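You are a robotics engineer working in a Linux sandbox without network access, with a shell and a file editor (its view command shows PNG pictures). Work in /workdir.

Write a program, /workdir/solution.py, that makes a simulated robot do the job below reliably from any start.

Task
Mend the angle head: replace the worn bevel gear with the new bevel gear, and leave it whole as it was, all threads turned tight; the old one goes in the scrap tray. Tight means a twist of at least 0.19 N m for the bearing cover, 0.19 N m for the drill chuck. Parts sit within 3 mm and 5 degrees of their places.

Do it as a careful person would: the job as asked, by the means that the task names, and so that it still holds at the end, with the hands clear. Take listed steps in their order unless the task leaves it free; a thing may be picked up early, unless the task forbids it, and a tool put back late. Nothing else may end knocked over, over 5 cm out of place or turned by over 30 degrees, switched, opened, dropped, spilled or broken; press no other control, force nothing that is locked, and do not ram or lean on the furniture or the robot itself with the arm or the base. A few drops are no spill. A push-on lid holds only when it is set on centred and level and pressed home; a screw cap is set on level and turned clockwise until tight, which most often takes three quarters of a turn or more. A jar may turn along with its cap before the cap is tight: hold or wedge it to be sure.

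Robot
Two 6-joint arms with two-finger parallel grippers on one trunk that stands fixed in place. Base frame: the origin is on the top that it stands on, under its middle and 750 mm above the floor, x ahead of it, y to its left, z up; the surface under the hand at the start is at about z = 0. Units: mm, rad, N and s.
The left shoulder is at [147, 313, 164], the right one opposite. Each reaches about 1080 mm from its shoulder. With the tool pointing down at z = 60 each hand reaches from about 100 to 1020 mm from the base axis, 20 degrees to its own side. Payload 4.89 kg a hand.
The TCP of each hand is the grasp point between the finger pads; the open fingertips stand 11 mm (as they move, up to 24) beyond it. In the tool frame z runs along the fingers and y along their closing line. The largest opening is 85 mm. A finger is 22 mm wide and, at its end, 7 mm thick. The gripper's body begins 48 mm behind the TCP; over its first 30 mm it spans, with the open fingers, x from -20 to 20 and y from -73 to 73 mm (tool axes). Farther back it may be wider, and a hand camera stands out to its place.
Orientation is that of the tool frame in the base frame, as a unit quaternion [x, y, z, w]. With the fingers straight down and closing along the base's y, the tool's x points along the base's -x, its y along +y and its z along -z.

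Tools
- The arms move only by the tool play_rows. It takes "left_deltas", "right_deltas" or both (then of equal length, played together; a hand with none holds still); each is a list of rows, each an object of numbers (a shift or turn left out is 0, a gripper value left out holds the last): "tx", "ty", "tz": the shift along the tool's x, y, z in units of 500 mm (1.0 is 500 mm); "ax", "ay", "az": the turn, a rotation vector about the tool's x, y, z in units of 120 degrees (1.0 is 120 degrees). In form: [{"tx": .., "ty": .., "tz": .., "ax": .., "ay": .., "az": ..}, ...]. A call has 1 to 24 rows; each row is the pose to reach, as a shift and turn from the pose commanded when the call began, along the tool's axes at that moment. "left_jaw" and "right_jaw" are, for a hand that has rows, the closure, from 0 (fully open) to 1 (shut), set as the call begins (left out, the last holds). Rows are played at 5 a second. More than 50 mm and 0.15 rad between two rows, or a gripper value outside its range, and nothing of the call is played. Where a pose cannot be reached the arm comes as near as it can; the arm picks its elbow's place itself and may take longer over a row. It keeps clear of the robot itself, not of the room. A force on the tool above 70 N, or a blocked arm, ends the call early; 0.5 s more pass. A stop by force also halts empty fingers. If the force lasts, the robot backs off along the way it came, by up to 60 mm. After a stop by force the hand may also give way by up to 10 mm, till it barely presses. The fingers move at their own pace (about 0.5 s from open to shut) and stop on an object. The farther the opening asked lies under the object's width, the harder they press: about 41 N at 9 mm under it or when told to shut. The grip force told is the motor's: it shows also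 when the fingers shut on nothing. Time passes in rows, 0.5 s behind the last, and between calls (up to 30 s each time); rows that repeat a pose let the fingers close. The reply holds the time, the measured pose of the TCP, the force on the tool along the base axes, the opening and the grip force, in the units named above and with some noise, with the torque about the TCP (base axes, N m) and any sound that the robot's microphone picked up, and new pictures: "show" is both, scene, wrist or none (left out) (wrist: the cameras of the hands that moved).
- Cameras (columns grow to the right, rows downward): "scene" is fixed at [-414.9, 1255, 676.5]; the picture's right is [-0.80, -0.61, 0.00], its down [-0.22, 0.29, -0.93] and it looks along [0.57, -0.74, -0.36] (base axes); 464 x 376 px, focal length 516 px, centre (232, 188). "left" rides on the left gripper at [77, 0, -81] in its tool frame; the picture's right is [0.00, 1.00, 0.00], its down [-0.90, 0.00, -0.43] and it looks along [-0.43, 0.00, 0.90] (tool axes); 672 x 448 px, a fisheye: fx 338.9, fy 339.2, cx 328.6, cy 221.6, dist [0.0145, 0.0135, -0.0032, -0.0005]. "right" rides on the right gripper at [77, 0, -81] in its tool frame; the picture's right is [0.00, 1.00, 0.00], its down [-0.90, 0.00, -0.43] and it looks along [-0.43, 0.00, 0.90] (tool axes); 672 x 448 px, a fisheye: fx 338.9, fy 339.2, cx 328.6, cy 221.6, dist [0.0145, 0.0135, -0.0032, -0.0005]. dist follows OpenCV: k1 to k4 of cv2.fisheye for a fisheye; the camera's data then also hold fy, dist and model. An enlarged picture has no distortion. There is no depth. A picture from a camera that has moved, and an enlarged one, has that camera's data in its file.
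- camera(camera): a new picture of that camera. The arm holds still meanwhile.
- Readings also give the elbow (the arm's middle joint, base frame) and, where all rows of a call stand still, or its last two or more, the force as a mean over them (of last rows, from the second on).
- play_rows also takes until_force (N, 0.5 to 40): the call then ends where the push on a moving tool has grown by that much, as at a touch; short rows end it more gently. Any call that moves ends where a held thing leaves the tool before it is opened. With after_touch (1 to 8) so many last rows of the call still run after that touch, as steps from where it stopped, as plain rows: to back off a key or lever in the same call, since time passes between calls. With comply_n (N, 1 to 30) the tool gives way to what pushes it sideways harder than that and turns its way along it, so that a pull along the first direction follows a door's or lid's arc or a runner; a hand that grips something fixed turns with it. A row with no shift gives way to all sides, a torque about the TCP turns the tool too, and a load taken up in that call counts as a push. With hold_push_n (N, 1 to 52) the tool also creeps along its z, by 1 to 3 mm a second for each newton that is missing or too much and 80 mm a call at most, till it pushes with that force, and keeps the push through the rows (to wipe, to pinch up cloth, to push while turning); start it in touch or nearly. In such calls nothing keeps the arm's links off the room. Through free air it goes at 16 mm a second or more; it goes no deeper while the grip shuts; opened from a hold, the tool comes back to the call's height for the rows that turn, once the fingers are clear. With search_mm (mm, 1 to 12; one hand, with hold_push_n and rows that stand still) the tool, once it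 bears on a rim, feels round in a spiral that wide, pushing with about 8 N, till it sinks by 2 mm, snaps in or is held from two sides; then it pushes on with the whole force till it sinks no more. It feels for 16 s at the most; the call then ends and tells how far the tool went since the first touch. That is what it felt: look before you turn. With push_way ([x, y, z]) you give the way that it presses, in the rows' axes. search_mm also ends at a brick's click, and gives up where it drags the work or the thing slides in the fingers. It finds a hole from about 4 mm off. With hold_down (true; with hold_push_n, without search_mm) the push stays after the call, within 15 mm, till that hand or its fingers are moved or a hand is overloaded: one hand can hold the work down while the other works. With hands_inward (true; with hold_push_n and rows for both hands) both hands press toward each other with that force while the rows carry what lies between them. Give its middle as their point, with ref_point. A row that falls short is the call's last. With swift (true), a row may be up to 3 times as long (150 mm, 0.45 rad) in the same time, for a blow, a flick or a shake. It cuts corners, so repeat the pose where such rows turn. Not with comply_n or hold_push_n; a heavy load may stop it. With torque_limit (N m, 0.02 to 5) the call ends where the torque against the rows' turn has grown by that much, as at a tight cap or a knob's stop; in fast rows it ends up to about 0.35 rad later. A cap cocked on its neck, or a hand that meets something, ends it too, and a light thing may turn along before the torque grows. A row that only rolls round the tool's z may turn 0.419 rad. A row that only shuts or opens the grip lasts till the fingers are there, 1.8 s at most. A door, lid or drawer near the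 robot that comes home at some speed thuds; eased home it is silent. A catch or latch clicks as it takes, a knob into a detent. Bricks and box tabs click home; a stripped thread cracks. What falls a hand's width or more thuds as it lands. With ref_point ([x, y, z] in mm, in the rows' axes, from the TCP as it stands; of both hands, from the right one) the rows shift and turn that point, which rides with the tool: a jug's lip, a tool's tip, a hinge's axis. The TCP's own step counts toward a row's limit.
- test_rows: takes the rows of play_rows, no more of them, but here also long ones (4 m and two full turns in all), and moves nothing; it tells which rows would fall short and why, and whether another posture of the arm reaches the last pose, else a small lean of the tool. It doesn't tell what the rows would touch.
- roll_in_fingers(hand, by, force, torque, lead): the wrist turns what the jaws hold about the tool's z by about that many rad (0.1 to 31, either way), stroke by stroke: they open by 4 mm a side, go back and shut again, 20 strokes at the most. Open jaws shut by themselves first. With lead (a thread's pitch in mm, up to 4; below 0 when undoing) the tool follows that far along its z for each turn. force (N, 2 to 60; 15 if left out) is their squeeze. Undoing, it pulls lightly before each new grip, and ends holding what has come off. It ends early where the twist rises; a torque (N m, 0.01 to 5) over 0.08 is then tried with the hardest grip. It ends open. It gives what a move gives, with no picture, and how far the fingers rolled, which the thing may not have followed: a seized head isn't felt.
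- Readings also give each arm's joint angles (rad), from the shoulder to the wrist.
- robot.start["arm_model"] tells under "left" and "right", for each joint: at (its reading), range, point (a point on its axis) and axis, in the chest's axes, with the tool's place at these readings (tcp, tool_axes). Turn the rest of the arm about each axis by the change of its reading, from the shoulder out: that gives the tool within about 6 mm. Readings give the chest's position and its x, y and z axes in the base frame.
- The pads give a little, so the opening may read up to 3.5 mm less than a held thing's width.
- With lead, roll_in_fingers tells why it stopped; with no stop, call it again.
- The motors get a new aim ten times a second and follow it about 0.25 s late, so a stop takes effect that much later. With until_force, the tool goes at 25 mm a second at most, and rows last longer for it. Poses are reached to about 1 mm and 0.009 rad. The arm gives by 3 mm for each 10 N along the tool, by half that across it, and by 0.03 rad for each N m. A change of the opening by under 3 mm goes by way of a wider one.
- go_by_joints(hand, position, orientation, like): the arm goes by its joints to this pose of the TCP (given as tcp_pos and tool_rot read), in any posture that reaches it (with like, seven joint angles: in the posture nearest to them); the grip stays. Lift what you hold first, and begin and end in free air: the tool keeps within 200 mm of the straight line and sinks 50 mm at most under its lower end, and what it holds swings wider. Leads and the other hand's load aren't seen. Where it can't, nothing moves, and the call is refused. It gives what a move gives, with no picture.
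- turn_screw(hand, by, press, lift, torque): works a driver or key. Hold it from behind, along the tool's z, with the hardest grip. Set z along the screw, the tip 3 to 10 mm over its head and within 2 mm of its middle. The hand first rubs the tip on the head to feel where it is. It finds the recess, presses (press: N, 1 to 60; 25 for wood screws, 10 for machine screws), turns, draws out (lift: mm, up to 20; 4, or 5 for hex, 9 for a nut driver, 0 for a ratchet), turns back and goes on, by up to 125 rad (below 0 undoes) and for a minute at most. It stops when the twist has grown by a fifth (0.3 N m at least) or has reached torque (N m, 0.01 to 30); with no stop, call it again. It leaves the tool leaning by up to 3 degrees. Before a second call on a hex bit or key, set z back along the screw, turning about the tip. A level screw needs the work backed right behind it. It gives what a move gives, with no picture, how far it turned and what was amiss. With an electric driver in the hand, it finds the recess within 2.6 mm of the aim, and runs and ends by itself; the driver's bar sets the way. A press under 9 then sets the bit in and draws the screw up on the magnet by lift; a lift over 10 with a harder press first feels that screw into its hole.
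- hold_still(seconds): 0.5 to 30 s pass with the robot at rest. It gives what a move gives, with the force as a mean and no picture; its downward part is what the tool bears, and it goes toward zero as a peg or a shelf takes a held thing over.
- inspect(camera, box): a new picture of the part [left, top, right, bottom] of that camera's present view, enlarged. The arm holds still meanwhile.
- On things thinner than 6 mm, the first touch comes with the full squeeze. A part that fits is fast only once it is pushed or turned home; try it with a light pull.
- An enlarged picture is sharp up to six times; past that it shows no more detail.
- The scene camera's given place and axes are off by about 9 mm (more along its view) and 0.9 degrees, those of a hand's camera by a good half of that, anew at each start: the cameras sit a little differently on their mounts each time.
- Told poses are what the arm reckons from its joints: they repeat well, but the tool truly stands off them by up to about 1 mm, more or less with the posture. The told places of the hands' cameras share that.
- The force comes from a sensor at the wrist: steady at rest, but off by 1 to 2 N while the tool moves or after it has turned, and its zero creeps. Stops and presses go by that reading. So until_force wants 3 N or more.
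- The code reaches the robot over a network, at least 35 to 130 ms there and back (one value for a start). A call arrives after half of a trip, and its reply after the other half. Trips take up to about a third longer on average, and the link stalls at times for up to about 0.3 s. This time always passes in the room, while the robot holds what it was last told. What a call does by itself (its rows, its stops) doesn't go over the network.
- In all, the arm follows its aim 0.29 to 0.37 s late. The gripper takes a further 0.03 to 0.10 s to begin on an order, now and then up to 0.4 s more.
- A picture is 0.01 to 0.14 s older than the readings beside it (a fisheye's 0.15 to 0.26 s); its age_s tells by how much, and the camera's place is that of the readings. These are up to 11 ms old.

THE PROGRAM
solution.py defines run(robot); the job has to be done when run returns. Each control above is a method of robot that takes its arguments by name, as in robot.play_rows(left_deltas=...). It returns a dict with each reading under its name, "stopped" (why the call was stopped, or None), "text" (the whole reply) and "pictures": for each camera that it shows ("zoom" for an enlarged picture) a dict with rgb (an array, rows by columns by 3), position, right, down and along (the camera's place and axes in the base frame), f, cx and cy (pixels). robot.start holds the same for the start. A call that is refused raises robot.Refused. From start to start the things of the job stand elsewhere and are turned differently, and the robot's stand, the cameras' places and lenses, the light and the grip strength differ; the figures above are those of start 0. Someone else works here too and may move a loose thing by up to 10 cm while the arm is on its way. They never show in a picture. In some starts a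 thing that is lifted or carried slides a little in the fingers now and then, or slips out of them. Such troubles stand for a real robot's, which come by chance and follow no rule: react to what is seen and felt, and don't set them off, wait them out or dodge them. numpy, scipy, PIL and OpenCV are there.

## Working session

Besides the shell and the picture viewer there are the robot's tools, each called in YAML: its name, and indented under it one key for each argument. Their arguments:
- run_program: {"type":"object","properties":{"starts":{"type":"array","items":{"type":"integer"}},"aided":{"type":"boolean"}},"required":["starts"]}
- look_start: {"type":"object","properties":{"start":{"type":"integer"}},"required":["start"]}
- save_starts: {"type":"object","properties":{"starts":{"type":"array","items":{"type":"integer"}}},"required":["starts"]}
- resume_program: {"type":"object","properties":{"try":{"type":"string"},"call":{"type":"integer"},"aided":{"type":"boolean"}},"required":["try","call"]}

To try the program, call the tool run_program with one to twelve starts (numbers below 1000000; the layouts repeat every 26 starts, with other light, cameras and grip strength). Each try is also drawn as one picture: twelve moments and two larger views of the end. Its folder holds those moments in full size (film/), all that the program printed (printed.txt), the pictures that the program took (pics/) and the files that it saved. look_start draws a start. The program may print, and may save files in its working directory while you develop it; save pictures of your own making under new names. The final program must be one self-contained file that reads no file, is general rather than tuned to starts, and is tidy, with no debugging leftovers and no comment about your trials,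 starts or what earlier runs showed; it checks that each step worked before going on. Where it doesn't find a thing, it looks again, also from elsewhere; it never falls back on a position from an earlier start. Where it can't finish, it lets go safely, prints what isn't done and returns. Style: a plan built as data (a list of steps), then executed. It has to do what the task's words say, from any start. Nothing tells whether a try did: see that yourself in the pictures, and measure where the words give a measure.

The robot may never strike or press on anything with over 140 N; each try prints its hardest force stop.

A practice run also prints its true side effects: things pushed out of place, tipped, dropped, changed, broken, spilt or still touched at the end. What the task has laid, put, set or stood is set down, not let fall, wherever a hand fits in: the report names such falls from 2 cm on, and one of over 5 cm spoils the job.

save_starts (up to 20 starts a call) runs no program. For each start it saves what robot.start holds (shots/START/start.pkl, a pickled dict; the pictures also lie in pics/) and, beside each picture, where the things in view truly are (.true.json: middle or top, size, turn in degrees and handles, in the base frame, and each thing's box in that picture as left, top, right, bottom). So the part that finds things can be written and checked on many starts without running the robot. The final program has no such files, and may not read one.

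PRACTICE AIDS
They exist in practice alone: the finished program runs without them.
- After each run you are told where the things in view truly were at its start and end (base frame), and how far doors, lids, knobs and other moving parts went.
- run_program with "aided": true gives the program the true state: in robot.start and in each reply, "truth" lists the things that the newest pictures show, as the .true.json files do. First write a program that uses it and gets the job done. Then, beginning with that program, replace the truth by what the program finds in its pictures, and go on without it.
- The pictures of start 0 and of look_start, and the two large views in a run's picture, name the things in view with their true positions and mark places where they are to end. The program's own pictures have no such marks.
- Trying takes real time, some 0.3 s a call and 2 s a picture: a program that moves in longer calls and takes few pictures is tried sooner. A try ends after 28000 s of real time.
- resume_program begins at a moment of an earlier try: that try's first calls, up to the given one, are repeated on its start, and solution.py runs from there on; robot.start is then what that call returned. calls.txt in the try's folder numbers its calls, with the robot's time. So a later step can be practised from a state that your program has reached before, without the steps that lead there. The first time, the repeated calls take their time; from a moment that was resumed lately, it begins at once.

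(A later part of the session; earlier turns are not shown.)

View /workdir/view/a.png

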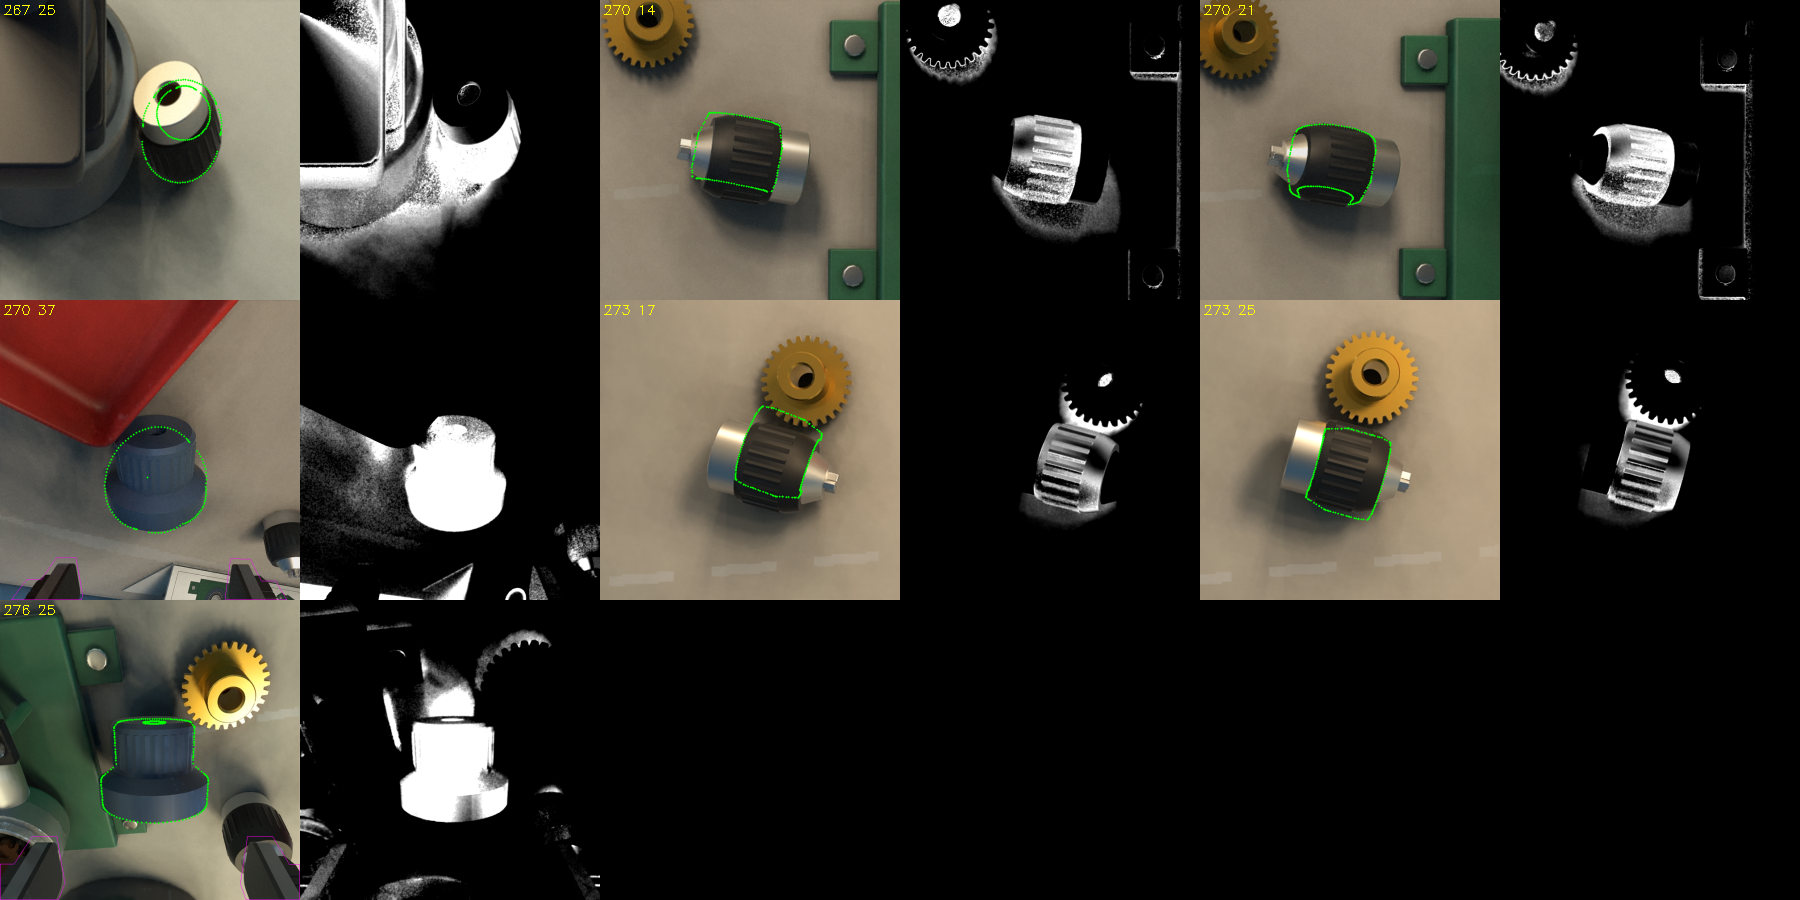

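```bash
cd /workdir; ls; wc -l src/*; cat dev/build.sh; cat src/10_geom.py src/15_robot.py src/20_shape.py
```

```text
dev
pics
runs
shots
solution.py
src
start0
view
   75 src/10_geom.py
  103 src/15_robot.py
  130 src/20_shape.py
  248 src/30_vision.py
  217 src/40_bench.py
  142 src/50_arm.py
   82 src/55_turn.py
  472 src/60_job.py
   50 src/70_plan.py
 1519 total
#!/bin/bash
# build.sh [extra files]: solution + harness + extras;  build.sh clean: the solution alone
cd /workdir
if [ "$1" = clean ]; then cat src/*.py > solution.py; else cat src/*.py dev/harness.py "$@" > solution.py; fi
python3 -m py_compile solution.py && wc -l solution.py; rm -rf __pycache__
"""Mend the angle head: swap the worn bevel gear for the new one and close the head again.

The left arm is folded out of the way and the right arm does the work. Its hand camera finds
the parts by colour and measures them by fitting their outlines. The job is the list PLAN at
the end of this file; every step checks its own result and is tried again after a setback.
"""
import functools
import itertools
import math
from dataclasses import dataclass

import cv2
import numpy as np
from scipy import ndimage
from scipy.spatial.transform import Rotation


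class Setback(Exception):
    """A step went wrong in a way that a fresh look and another go may mend."""


# ---------------------------------------------------------------------------- poses (4 x 4, mm)

def frame(axes=np.eye(3), origin=(0, 0, 0)):
    pose = np.eye(4)
    pose[:3, :3], pose[:3, 3] = axes, origin
    return pose


def shift(x=0.0, y=0.0, z=0.0):
    return frame(origin=(x, y, z))


def turn(x=0.0, y=0.0, z=0.0):
    return frame(cv2.Rodrigues(np.array([x, y, z], float))[0])


def nudge(six):
    return shift(*six[:3]) @ turn(*six[3:])


def inverse(pose):
    return frame(pose[:3, :3].T, -pose[:3, 3] @ pose[:3, :3])


def carry(pose, points):
    return np.asarray(points, float) @ pose[:3, :3].T + pose[:3, 3]


def about(point, motion):
    """The motion, made round a point instead of round the origin."""
    return shift(*point) @ motion @ shift(*-np.asarray(point, float))


def rotvec(pose):
    return Rotation.from_matrix(pose[:3, :3]).as_rotvec()


def lean(pose):
    """Angle between the pose's z and straight up."""
    return math.acos(np.clip(pose[2, 2], -1, 1))


def gap(a, b):
    return float(np.linalg.norm(np.subtract(a, b)))


def unit(vectors):
    return vectors / (np.linalg.norm(vectors, axis=-1, keepdims=True) + 1e-12)


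def wrap(angle):
    return (angle + math.pi) % math.tau - math.pi


# ---------------------------------------------------------------------------- the right arm's build

UPPER_ARM, FOREARM, SIDESTEP, WRIST_LINK, HAND_LENGTH = 425, 392, 133, 100, 242
SHOULDER, LEFT_BASE = np.array([60.0, -420.0, 164.0]), np.array([60.0, 420.0])
FULL_STRETCH, EASY_STRETCH, FULL_ROLL = 814, 802, 2.95
PAD = 11                         # half the width of a finger
PALM = ((-20, 20), (-63, 63), (-90, -48))
GRIPPER_BODY = ((-38, 38), (-40, 40), (-200, -75))
CAMERA_BODY = ((38, 98), (-23, 23), (-120, -72))


def stance(point, heading, tilt):
    """The hand pointing down with its camera toward the heading, then leant to that side."""
    return shift(*point) @ turn(z=heading) @ turn(x=math.pi) @ turn(y=-tilt)


def fingertip(opening):
    """How far the fingertips stand beyond the TCP."""
    return float(np.interp(opening, [0, 21, 30, 42, 56, 70, 85], [24, 23.8, 23.3, 22, 19.6, 16, 11]))


def finger_boxes(opening):
    """Ranges along the tool's x, y and z of boxes that hold the fingers."""
    tip, half = fingertip(opening), opening / 2
    one = [((-PAD, PAD), (half, half + 8), (tip - 38, tip)),
           ((-PAD, PAD), (half + 7, half + 14), (tip - 45, tip - 16)),
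           ((-19, 19), (half + 3, half + 31), (tip - 75, tip - 42))]
    return one + [(x, (-y[1], -y[0]), z) for x, y, z in one]


@functools.lru_cache
def hand_skin(opening):
    """Points all over the fingers, the gripper's body and the camera, in the tool's frame."""
    boxes = finger_boxes(opening) + [PALM, GRIPPER_BODY, CAMERA_BODY]
    points = []
    for box in boxes:
        spacing = 9 if box[2][1] > -60 else 16
        axes = [np.linspace(a, b, 1 + math.ceil((b - a) / spacing)) for a, b in box]
        grid = np.array(list(itertools.product(*axes)))
        points.append(grid[(grid[..., None] == np.array(box)).any((1, 2))])
    return np.vstack(points)


class Posture:
    """Where the arm's joints are for given TCP points and finger directions (any number)."""

    def __init__(self, point, along):
        self.knuckle = point - HAND_LENGTH * along
        x, y, _ = (self.knuckle - SHOULDER).T
        swing = np.arctan2(y, x) - np.arcsin(np.minimum(SIDESTEP / np.hypot(x, y), 1))
        self.side = np.stack([-np.sin(swing), np.cos(swing), 0 * swing], -1)
        self.link = unit(np.cross(self.side, along))
        self.across = np.cross(along, self.link)
        self.wrist = self.knuckle + WRIST_LINK * self.link - SIDESTEP * self.side
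        self.stretch = np.linalg.norm(self.wrist - SHOULDER, axis=-1)

    @classmethod
    def of(cls, poses):
        posture = cls(poses[..., :3, 3], poses[..., :3, 2])
        posture.roll = np.arctan2(np.sum(poses[..., :3, 0] * posture.across, -1),
                                  np.sum(poses[..., :3, 0] * posture.link, -1))
        posture.possible = ((posture.stretch < FULL_STRETCH) & (posture.stretch > 250)
                            & (np.abs(posture.roll) < FULL_ROLL)
                            & (np.abs(np.sum(poses[..., :3, 2] * posture.side, -1)) < 0.8))
        return posture

    def skin(self):
        """Points on the undersides of the wrist, the forearm and the elbow."""
        line, stretch = unit(self.wrist - SHOULDER), self.stretch[:, None]
        ahead = (stretch ** 2 + UPPER_ARM ** 2 - FOREARM ** 2) / (2 * stretch)
        elbow = (SHOULDER + ahead * line
                 + np.sqrt(np.maximum(UPPER_ARM ** 2 - ahead ** 2, 0)) * np.cross(line, self.side))
        balls = [self.knuckle, self.knuckle + WRIST_LINK * self.link, self.wrist + 65 * self.side,
                 elbow + 150 * self.side] + list(np.linspace(self.wrist, elbow, 6))
        ball = 58 * unit(np.array(list(itertools.product((-1, 0, 1), (-1, 0, 1), (-1, 0)))))
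        return (np.stack(balls, 1)[:, :, None] + ball).reshape(len(elbow), -1, 3)


def eased(pose):
    """The pose, leant about its TCP just so far that the arm reaches it with ease."""
    for _ in range(45):
        posture = Posture.of(pose)
        if posture.stretch < EASY_STRETCH:
            break
        pose = about(pose[:3, 3], turn(*-0.02 * posture.side)) @ pose
    return pose


def between(start, end, stride, swing=0.125):
    """Poses from start (left out) to end, in a straight line and within the last joint's range."""
    first, last = Posture.of(start).roll, Posture.of(end).roll
    count = max(1, math.ceil(gap(start[:3, 3], end[:3, 3]) / stride), int(abs(last - first) / swing))
    while True:
        poses = np.linspace(start, end, count + 1)
        along, roll = unit(poses[:, :3, 2]), np.linspace(first, last, count + 1)[:, None]
        posture = Posture(poses[:, :3, 3], along)
        camera_side = np.cos(roll) * posture.link + np.sin(roll) * posture.across
        poses[:, :3, :3] = np.stack([camera_side, np.cross(along, camera_side), along], -1)
        if np.linalg.norm(np.diff(poses[:, :3, :3], axis=0), axis=(1, 2)).max() < swing * math.sqrt(2):
            return poses[1:]
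        count += 1


# ---------------------------------------------------------------------------- the parts

class Shape:
    """A solid of revolution. Each (radius, height, coloured) ends one band of its surface."""

    def __init__(self, colour, profile):
        self.colour = colour
        self.r, self.z, coloured = np.array(profile, float).T
        self.z = self.z + 1e-3 * np.arange(len(self.z))
        self.coloured = coloured[1:] > 0
        self.radius, self.height = self.r.max(), self.z.max()
        self.middle = np.array([0, 0, self.height / 2])
        self.skin = self.rings(self.r, self.z, 16)[0]
        self.bands = np.array([self.skin[i:i + 32] for i in range(0, len(self.skin) - 16, 16)])

    @staticmethod
    def rings(radii, heights, count):
        """Points and tangents of circles round the axis."""
        angle = np.tile(np.arange(count) * math.tau / count, len(radii))
        r, z = np.repeat(radii, count), np.repeat(heights, count)
        return (np.c_[r * np.cos(angle), r * np.sin(angle), z],
                np.c_[-np.sin(angle), np.cos(angle), 0 * z])

    def cast(self, eye, rays):
        """For unit rays from the eye: whether each meets a coloured band first, and how far off."""
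        slope = np.diff(self.r) / np.diff(self.z)
        at_eye = self.r[:-1] + slope * (eye[2] - self.z[:-1])
        dz = rays[:, 2:]
        a = 1 - dz ** 2 * (1 + slope ** 2)
        b = rays[:, :2] @ eye[:2, None] - at_eye * slope * dz
        square = b * b - a * (eye[:2] @ eye[:2] - at_eye ** 2)
        reach = np.full(a.shape, np.inf)
        for sign in (-1, 1):
            t = (-b + sign * np.sqrt(np.abs(square))) / (a + 1e-12)
            z = eye[2] + t * dz
            hit = (square >= 0) & ((z - self.z[:-1]) * (z - self.z[1:]) <= 0)
            reach = np.minimum(reach, np.where(hit, t, np.inf))
        nearest = reach.min(1)
        return self.coloured[reach.argmin(1)] & np.isfinite(nearest), nearest

    def outline(self, eye):
        """Points that bound the coloured area as the eye sees it, and their outward directions."""
        points, tangents = self.rings(self.r, self.z, 90)
        dr, dz = np.diff(self.r), np.diff(self.z)
        band = np.repeat(np.arange(len(dz)), np.abs(dz).astype(int))
        share = (np.arange(len(band)) * 0.618) % 1
        r, z = self.r[band] + share * dr[band], self.z[band] + share * dz[band]
        cosine = (r + (eye[2] - z) * dr[band] / dz[band]) / (np.hypot(*eye[:2]) + 1e-9)
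        for side in (-1, 1):
            angle = math.atan2(eye[1], eye[0]) + side * np.arccos(np.clip(cosine, -1, 1))
            c, s = np.cos(angle), np.sin(angle)
            points = np.r_[points, np.c_[r * c, r * s, z]]
            tangents = np.r_[tangents, np.c_[dr[band] * c, dr[band] * s, dz[band]]]
        sight = points - eye
        across = unit(np.cross(sight, tangents))
        (one, near_one), (other, near_other) = (
            self.cast(eye, unit(sight + side * across)) for side in (0.06, -0.06))
        in_front = np.minimum(near_one, near_other) > np.linalg.norm(sight, axis=1) - 3
        keep = (one != other) & in_front
        return points[keep], (across * np.where(one, -1, 1)[:, None])[keep]


@dataclass(frozen=True)
class Grip:
    """A way to hold a part across its axis."""
    width: float
    height: float                # where on the axis the pads bear
    bite: float                  # how far the fingertips reach past that point
    floor: float = -math.inf     # the fingers must stay above this height of the part

    @property
    def slants(self):
        return range(-105, 106, 5) if self.floor > 0 else range(-175, 181, 5)

    def hand(self, slant):
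        """The hand's pose in the part's frame, with the fingers so many degrees off the axis."""
        slant = math.radians(slant)
        aside = float(np.clip(15 * slant, -5, 5)) if self.floor > 0 else 0.0
        corner = self.bite * math.cos(slant) + (PAD - abs(aside)) * abs(math.sin(slant))
        return (shift(z=max(self.height, self.floor + corner)) @ stance((0, 0, 0), 0, slant)
                @ shift(-aside, 0, self.bite - fingertip(self.width)))


class EndGrip(Grip):
    """A way to hold a lying part between its two ends."""
    slants = (0,)

    def hand(self, slant):
        return shift(z=self.height) @ turn(x=math.pi / 2) @ shift(z=self.bite - fingertip(self.width))


@dataclass(frozen=True, eq=False)
class Part:
    name: str
    shape: Shape
    grips: tuple                 # the first is the one for work on the spindle
    seat: float                  # height of its foot in the closed head
    rests: tuple                 # the leans at which it can lie
    rights: float                # let go at a lean under this, it settles on its foot
    pitch: float = 0.0
    thread: float = 0.0          # how far it rises till it is off its thread


GEAR_PROFILE = [(5.5, 0, 1), (12.5, 0, 1), (20.4, 7, 1), (20.7, 10, 1), (10.75, 10.5, 1),
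                (10.75, 23, 1), (5.5, 23, 1), (5.5, 0, 0)]
CHUCK_PROFILE = [(0, 0, 0), (16, 0, 0), (16, 12.7, 0), (17.9, 13.3, 1), (18.8, 17.2, 1),
                 (18.8, 32.7, 1), (17.9, 35.5, 1), (15.9, 42.2, 1), (12.5, 42.2, 1),
                 (8.2, 50.2, 0), (4.5, 50.2, 0), (4, 54.7, 0), (0, 54.7, 0)]
COVER_PROFILE = [(0, 0, 1), (27.7, 0, 1), (27.85, 13, 1), (19.7, 19.9, 1), (19.85, 39.5, 1),
                 (18.15, 41.5, 1), (5.5, 41.5, 1), (5.5, 1, 0), (0, 1, 0)]
BEARING_PROFILE = [(0, 0, 0), (7.8, 0, 0), (12.4, 0, 1), (15, 0, 0), (15, 12, 0), (12.4, 12.3, 0),
                   (7.8, 12.3, 1), (0, 12, 0)]
GEAR_GRIPS = (Grip(21.5, 16, 4, floor=12.3), Grip(41, 8.5, 6))

CHUCK = Part("drill chuck", Shape("black", CHUCK_PROFILE),
             (Grip(37, 25, 11), Grip(37, 25, 4), EndGrip(54.7, 27.3, 7)),
             seat=89, rests=(0, math.pi / 2), rights=0.2, pitch=1.0, thread=4.0)
COVER = Part("bearing cover", Shape("blue", COVER_PROFILE),
             (Grip(40, 28, 8, floor=21), Grip(55.5, 7, 10)),
             seat=45, rests=(0, 1.86, math.pi), rights=0.6, pitch=1.5, thread=4.4)
BEARING = Part("ball bearing", Shape("red", BEARING_PROFILE),
               (Grip(30, 5, 4, floor=1.8), Grip(30, 9, 2.5, floor=7.2), EndGrip(12, 6, 4)),
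               seat=69, rests=(0, math.pi / 2), rights=0.9)
WORN_GEAR = Part("worn bevel gear", Shape("rust", GEAR_PROFILE), GEAR_GRIPS,
                 seat=46, rests=(0, 2.22, math.pi), rights=1.25)
NEW_GEAR = Part("new bevel gear", Shape("brass", GEAR_PROFILE), GEAR_GRIPS,
                seat=46, rests=(0, 2.22, math.pi), rights=1.25)
SPINDLE_TOP = 100
```

```bash
cd /workdir; cat src/30_vision.py
```

```text
# ---------------------------------------------------------------------------- seeing

def ramp(values, low, high):
    return np.clip((values - low) / (high - low), 0, 1)


def colour_shares(level):
    """How much each pixel looks like each colour of the job, from its logarithmic levels."""
    warm, yellow = level[..., 0] - level[..., 1], level[..., 1] - level[..., 2]
    shares = {
        "red": ramp(np.minimum(warm - yellow, warm), 0.2, 0.6),
        "green": ramp(np.minimum(-warm, 2.4 * yellow), 0.15, 0.35),
        "blue": ramp(np.minimum(-yellow, 0.03 - warm), 0.07, 0.2),
        "brass": ramp(np.minimum(yellow - warm, 0.35 + 1.5 * warm), 0.15, 0.5),
        "rust": ramp(np.minimum(warm, yellow), 0.1, 0.3) * ramp(np.abs(warm - yellow), 0.45, 0.25),
    }
    shares["plain"] = np.clip(1 - sum(shares.values()), 0, 1)
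    shares["black"] = shares["plain"] * ramp(level.max(-1), -0.45, -1.2)
    return shares


class View:
    """A picture of the hand camera, with the bench's colour taken as grey."""

    def __init__(self, picture, mount, grey):
        self.lens = picture
        self.told = frame(np.c_[picture["right"], picture["down"], picture["along"]],
                          picture["position"])
        self.pose = self.told @ mount
        smooth = cv2.GaussianBlur(picture["rgb"].astype(np.float32), (0, 0), 0.8)
        self.level = np.log((smooth + 4) / (grey + 4)).astype(np.float32)
        self.shares = colour_shares(self.level)
        self.clear = np.ones(smooth.shape[:2], np.float32)

    def hide(self, corners):
        """Mark what a solid with these corners covers."""
        cv2.fillConvexPoly(self.clear, cv2.convexHull(self.project(corners).astype(np.int32)), 0)

    def fill_teeth(self, colour, distance):
        """Close the gaps between a gear's teeth, so that its outline is round."""
        size = int(5 * self.lens["f"] / distance) | 1
        disc = cv2.getStructuringElement(cv2.MORPH_ELLIPSE, (size, size))
        self.shares[colour] = cv2.morphologyEx(self.shares[colour], cv2.MORPH_CLOSE, disc)

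    def project(self, points):
        return project(self.lens, self.pose, points)

    def sample(self, image, points):
        """Values of an image of this view at a two-dimensional array of points."""
        return cv2.remap(image, self.project(points).astype(np.float32), None, cv2.INTER_LINEAR)

    def edges(self, shape, pose, reach):
        """Edges within reach of the outline: the outline's points, the normals of the planes
        through the camera that their edges lie in, and how many points were in sight."""
        eye = carry(inverse(pose), self.pose[:3, 3])
        points, outward = shape.outline(eye)
        if not len(points):
            return points, outward, 0
        offsets = np.arange(-reach - 0.6, reach + 0.65, 0.1)
        lines = carry(pose, points[:, None] + outward[:, None] * offsets[:, None])
        blur = max(2.0, 12 * gap(eye, shape.middle) / self.lens["f"])
        fall, step = (-2.5 * blur * ndimage.gaussian_filter1d(self.sample(image, lines), blur, 1, 1)
                      for image in (self.shares[shape.colour], self.level))
        clear = ndimage.minimum_filter1d(self.sample(self.clear, lines), 11) > 0.99
        strength = clear * (fall + (reach < 3) * 0.6 * np.tanh(np.linalg.norm(step, axis=-1) / 0.6))
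        best = np.arange(len(points)), (strength * np.exp(-(offsets / reach) ** 2)).argmax(1)
        in_sight = clear[:, len(offsets) // 2]
        found = in_sight & (strength[best] > 0.2)
        edge = carry(inverse(self.pose), lines[best])
        outward = outward @ (inverse(self.pose) @ pose)[:3, :3].T
        return points[found], unit(np.cross(edge, np.cross(outward, edge)))[found], in_sight.sum()

    def match(self, shape, pose, reach):
        """Slide a part over the bench to where its coloured area matches the picture best.
        Gives the pose and the contrast there between that area and its border."""
        eye, middle = self.pose[:3, 3], carry(pose, shape.middle)
        right = unit(np.cross(self.pose[:3, 1], middle - eye))
        down = unit(np.cross(middle - eye, right))
        steps = np.arange(-40 - reach, 41 + reach)
        screen = middle + steps[:, None, None] * down + steps[:, None] * right
        rays = unit(screen[reach:reach + 81, reach:reach + 81].reshape(-1, 3) - eye) @ pose[:3, :3]
        area = shape.cast(carry(inverse(pose), eye), rays)[0].reshape(81, 81).astype(np.float32)
        border = cv2.dilate(area, cv2.getStructuringElement(cv2.MORPH_ELLIPSE, (5, 5))) - area
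        clear = self.sample(self.clear, screen)
        share = clear * self.sample(self.shares[shape.colour], screen)
        inside, around = (cv2.matchTemplate(share, zone, cv2.TM_CCORR)
                          / np.maximum(cv2.matchTemplate(clear, zone, cv2.TM_CCORR), 0.6 * zone.sum() + 20)
                          for zone in (area, border))
        _, contrast, _, (column, row) = cv2.minMaxLoc(inside - 1.5 * around)
        ray = screen[row + 40, column + 40] - eye
        return shift(*(eye + ray * (middle[2] - eye[2]) / ray[2] - middle)) @ pose, contrast


def project(lens, camera, points):
    seen = carry(inverse(camera), points)
    if "dist" in lens:
        aside = np.hypot(seen[..., :1], seen[..., 1:2]) + 1e-9
        angle = np.minimum(np.arctan2(aside, seen[..., 2:]), 1.5)
        scale = angle * np.polyval([*lens["dist"][::-1], 1], angle ** 2) / aside
    else:
        scale = 1 / np.maximum(seen[..., 2:], 1)
    return seen[..., :2] * scale * [lens["f"], lens.get("fy", lens["f"])] + [lens["cx"], lens["cy"]]


def misfit(edges, part_in_camera):
    points, planes, _ = edges
    return np.sum(carry(part_in_camera, points) * planes, axis=1)


def solve(residuals, x, scale):
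    """Robust least squares that also keeps each unknown near zero, give or take one."""
    for _ in range(4):
        errors = residuals(x)
        slopes = np.array([(residuals(x + step) - errors) * 1e4 for step in np.eye(len(x)) / 1e4])
        weighed = slopes / (1 + (errors / scale) ** 2)
        x = x - np.linalg.solve(weighed @ slopes.T + np.eye(len(x)) / 4, weighed @ errors + x / 4)
    return x


def fit(shape, views, pose, ways, reaches=(4, 2, 1, 0.7)):
    """Refine a part's pose on its outline. Each of the ways is a likely error: a shift and a
    turn, in the part's axes and about its middle. Gives the pose and a score from 0 to 1."""
    def moved(x):
        return pose @ about(shape.middle, nudge(x @ ways))

    def residuals(x):
        placed = moved(x)
        return np.concatenate([misfit(e, inverse(v.pose) @ placed) for e, v in zip(edges, views)])

    x = np.zeros(len(ways))
    for reach in reaches:
        edges = [view.edges(shape, moved(x), reach) for view in views]
        x = solve(residuals, x, reach / 4)
    outlined = np.sum(np.abs(residuals(x)) < 0.45) / max(sum(count for *_, count in edges), 40)
    contrast = np.mean([view.match(shape, moved(x), 0)[1] for view in views])
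    return moved(x), float(outlined * ramp(contrast, 0.05, 0.3))


def calibrate(views, chuck):
    """From views of the closed head and the chuck's rough pose: how the camera truly sits on its
    mount, the chuck's pose, and the share of its outline that fits."""
    spread = np.array([4, 4, 8, 0.01, 0.01, 0.01, 10, 10, 0.03])
    seen = [(CHUCK.shape, np.eye(4)), (COVER.shape, shift(z=COVER.seat - CHUCK.seat))]

    def unknowns(x):
        return nudge((x * spread)[:6]), shift(*(x * spread)[6:]) @ chuck

    def residuals(x):
        mount, pose = unknowns(x)
        return np.concatenate([misfit(e, inverse(view.told @ mount) @ pose @ below)
                               for view, below, e in edges])

    edges = []
    for view in views:
        alone = fit(CHUCK.shape, [view], view.match(CHUCK.shape, chuck, 32)[0], 8 * np.eye(3, 6))[0]
        edges.append((view, np.eye(4), view.edges(CHUCK.shape, alone, 1)))
    x = solve(residuals, np.zeros(9), 10)
    for reach in (2, 1, 0.7):
        mount, pose = unknowns(x)
        for view in views:
            view.pose = view.told @ mount
        edges = [(view, below, view.edges(shape, pose @ below, reach))
                 for view in views for shape, below in seen]
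        x = solve(residuals, x, reach / 4)
    return *unknowns(x), np.sum(np.abs(residuals(x)) < 0.45) / max(sum(e[2] for *_, e in edges), 40)


def best(fits):
    return max(fits, key=lambda found: found[1])


def best_fit(shape, views, starts, ways):
    """The best fit from any of the starting poses; the first good one will do."""
    fits = []
    for start, reaches in itertools.product(starts, [(1.5, 0.7), (4, 2, 1, 0.7)]):
        fits.append(fit(shape, views, start, ways, reaches))
        if fits[-1][1] > 0.92:
            break
    return best(fits)


def leaning(shape, spot, angle, heading, floor=0.0):
    """A part on the floor with its middle over the spot and its axis leaning toward the heading."""
    pose = turn(z=heading) @ turn(y=angle) @ shift(*-shape.middle)
    return shift(*spot[:2], floor - carry(pose, shape.skin)[:, 2].min()) @ pose


def headings_for(angle, count):
    """So many ways for a part to lean by this angle, or one if its axis is upright."""
    return np.arange(count if math.sin(angle) > 0.1 else 1) * math.tau / count


def squared(part, pose):
    """The same pose of a round part, with its y level and the bearing's upper face as its top."""
    middle, axis = carry(pose, part.shape.middle), pose[:3, 2]
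    if part is BEARING and axis[2] < 0:
        axis = -axis
    return (shift(*middle) @ turn(z=math.atan2(axis[1], axis[0]))
            @ turn(y=math.acos(np.clip(axis[2], -1, 1))) @ shift(*-part.shape.middle))


def heading_of(pose):
    """Where a squared pose leans to."""
    return math.atan2(-pose[0, 1], pose[1, 1])


def locate(part, views, guess, floor):
    """A loose part's pose in enlarged views (the nearest last), however it lies, and the score."""
    shape, near = part.shape, views[-1]

    def refine(start, resting):
        pose, score = best_fit(shape, views, [start], np.diag([5, 5, 5, 0.2, 0.2, 0]))
        pose = squared(part, pose)
        rest = min(part.rests, key=lambda angle: abs(angle - lean(pose)))
        if resting or abs(rest - lean(pose)) < 0.2:
            level = leaning(shape, carry(pose, shape.middle), rest, heading_of(pose), floor)
            level, level_score = settle(near.match(shape, level, 8)[0])
            if level_score > score - 0.06:
                return level, level_score
        return pose, score - 0.06

    def settle(pose):
        """Fit on the floor: only the place and the heading are free."""
        ways = np.zeros((3, 6))
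        ways[:2, :3], ways[2, 3:] = 5 * pose[:2, :3], 0.2 * pose[2, :3]
        pose, score = best_fit(shape, [near], [pose], ways)
        others = [best_fit(shape, [view], [pose], ways / 4) for view in views[:-1]]
        return pose, min([score] + [s + 0.1 * (2.5 - gap(p[:3, 3], pose[:3, 3])) for p, s in others])

    if lean(guess) < 0.02:
        found = settle(near.match(shape, guess, 45)[0])
        if found[1] > 0.9:
            return found
    spot, starts = carry(guess, shape.middle), [(near.match(shape, guess, 45)[0], False)]
    for angle in {*part.rests, 0.45, 0.9}:
        matches = [near.match(shape, leaning(shape, spot, angle, heading, floor), 45)
                   for heading in headings_for(angle, 20)]
        matches.sort(key=lambda found: -found[1])
        starts += [(pose, angle in part.rests) for pose, contrast in matches[:4] if contrast > 0.12]
    pose, score = best(refine(*start) for start in starts)
    if not 0.25 < score < 0.9:
        return pose, score
    # A shadow can draw the match aside, and a part can look much the same end for end.
    return best([(pose, score)] + [
        refine(pose @ about(shape.middle, shift(y=aside) @ turn(y=flip)), False)
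        for aside in (-10, -5, 0, 5, 10) for flip in (0, math.pi)])
```

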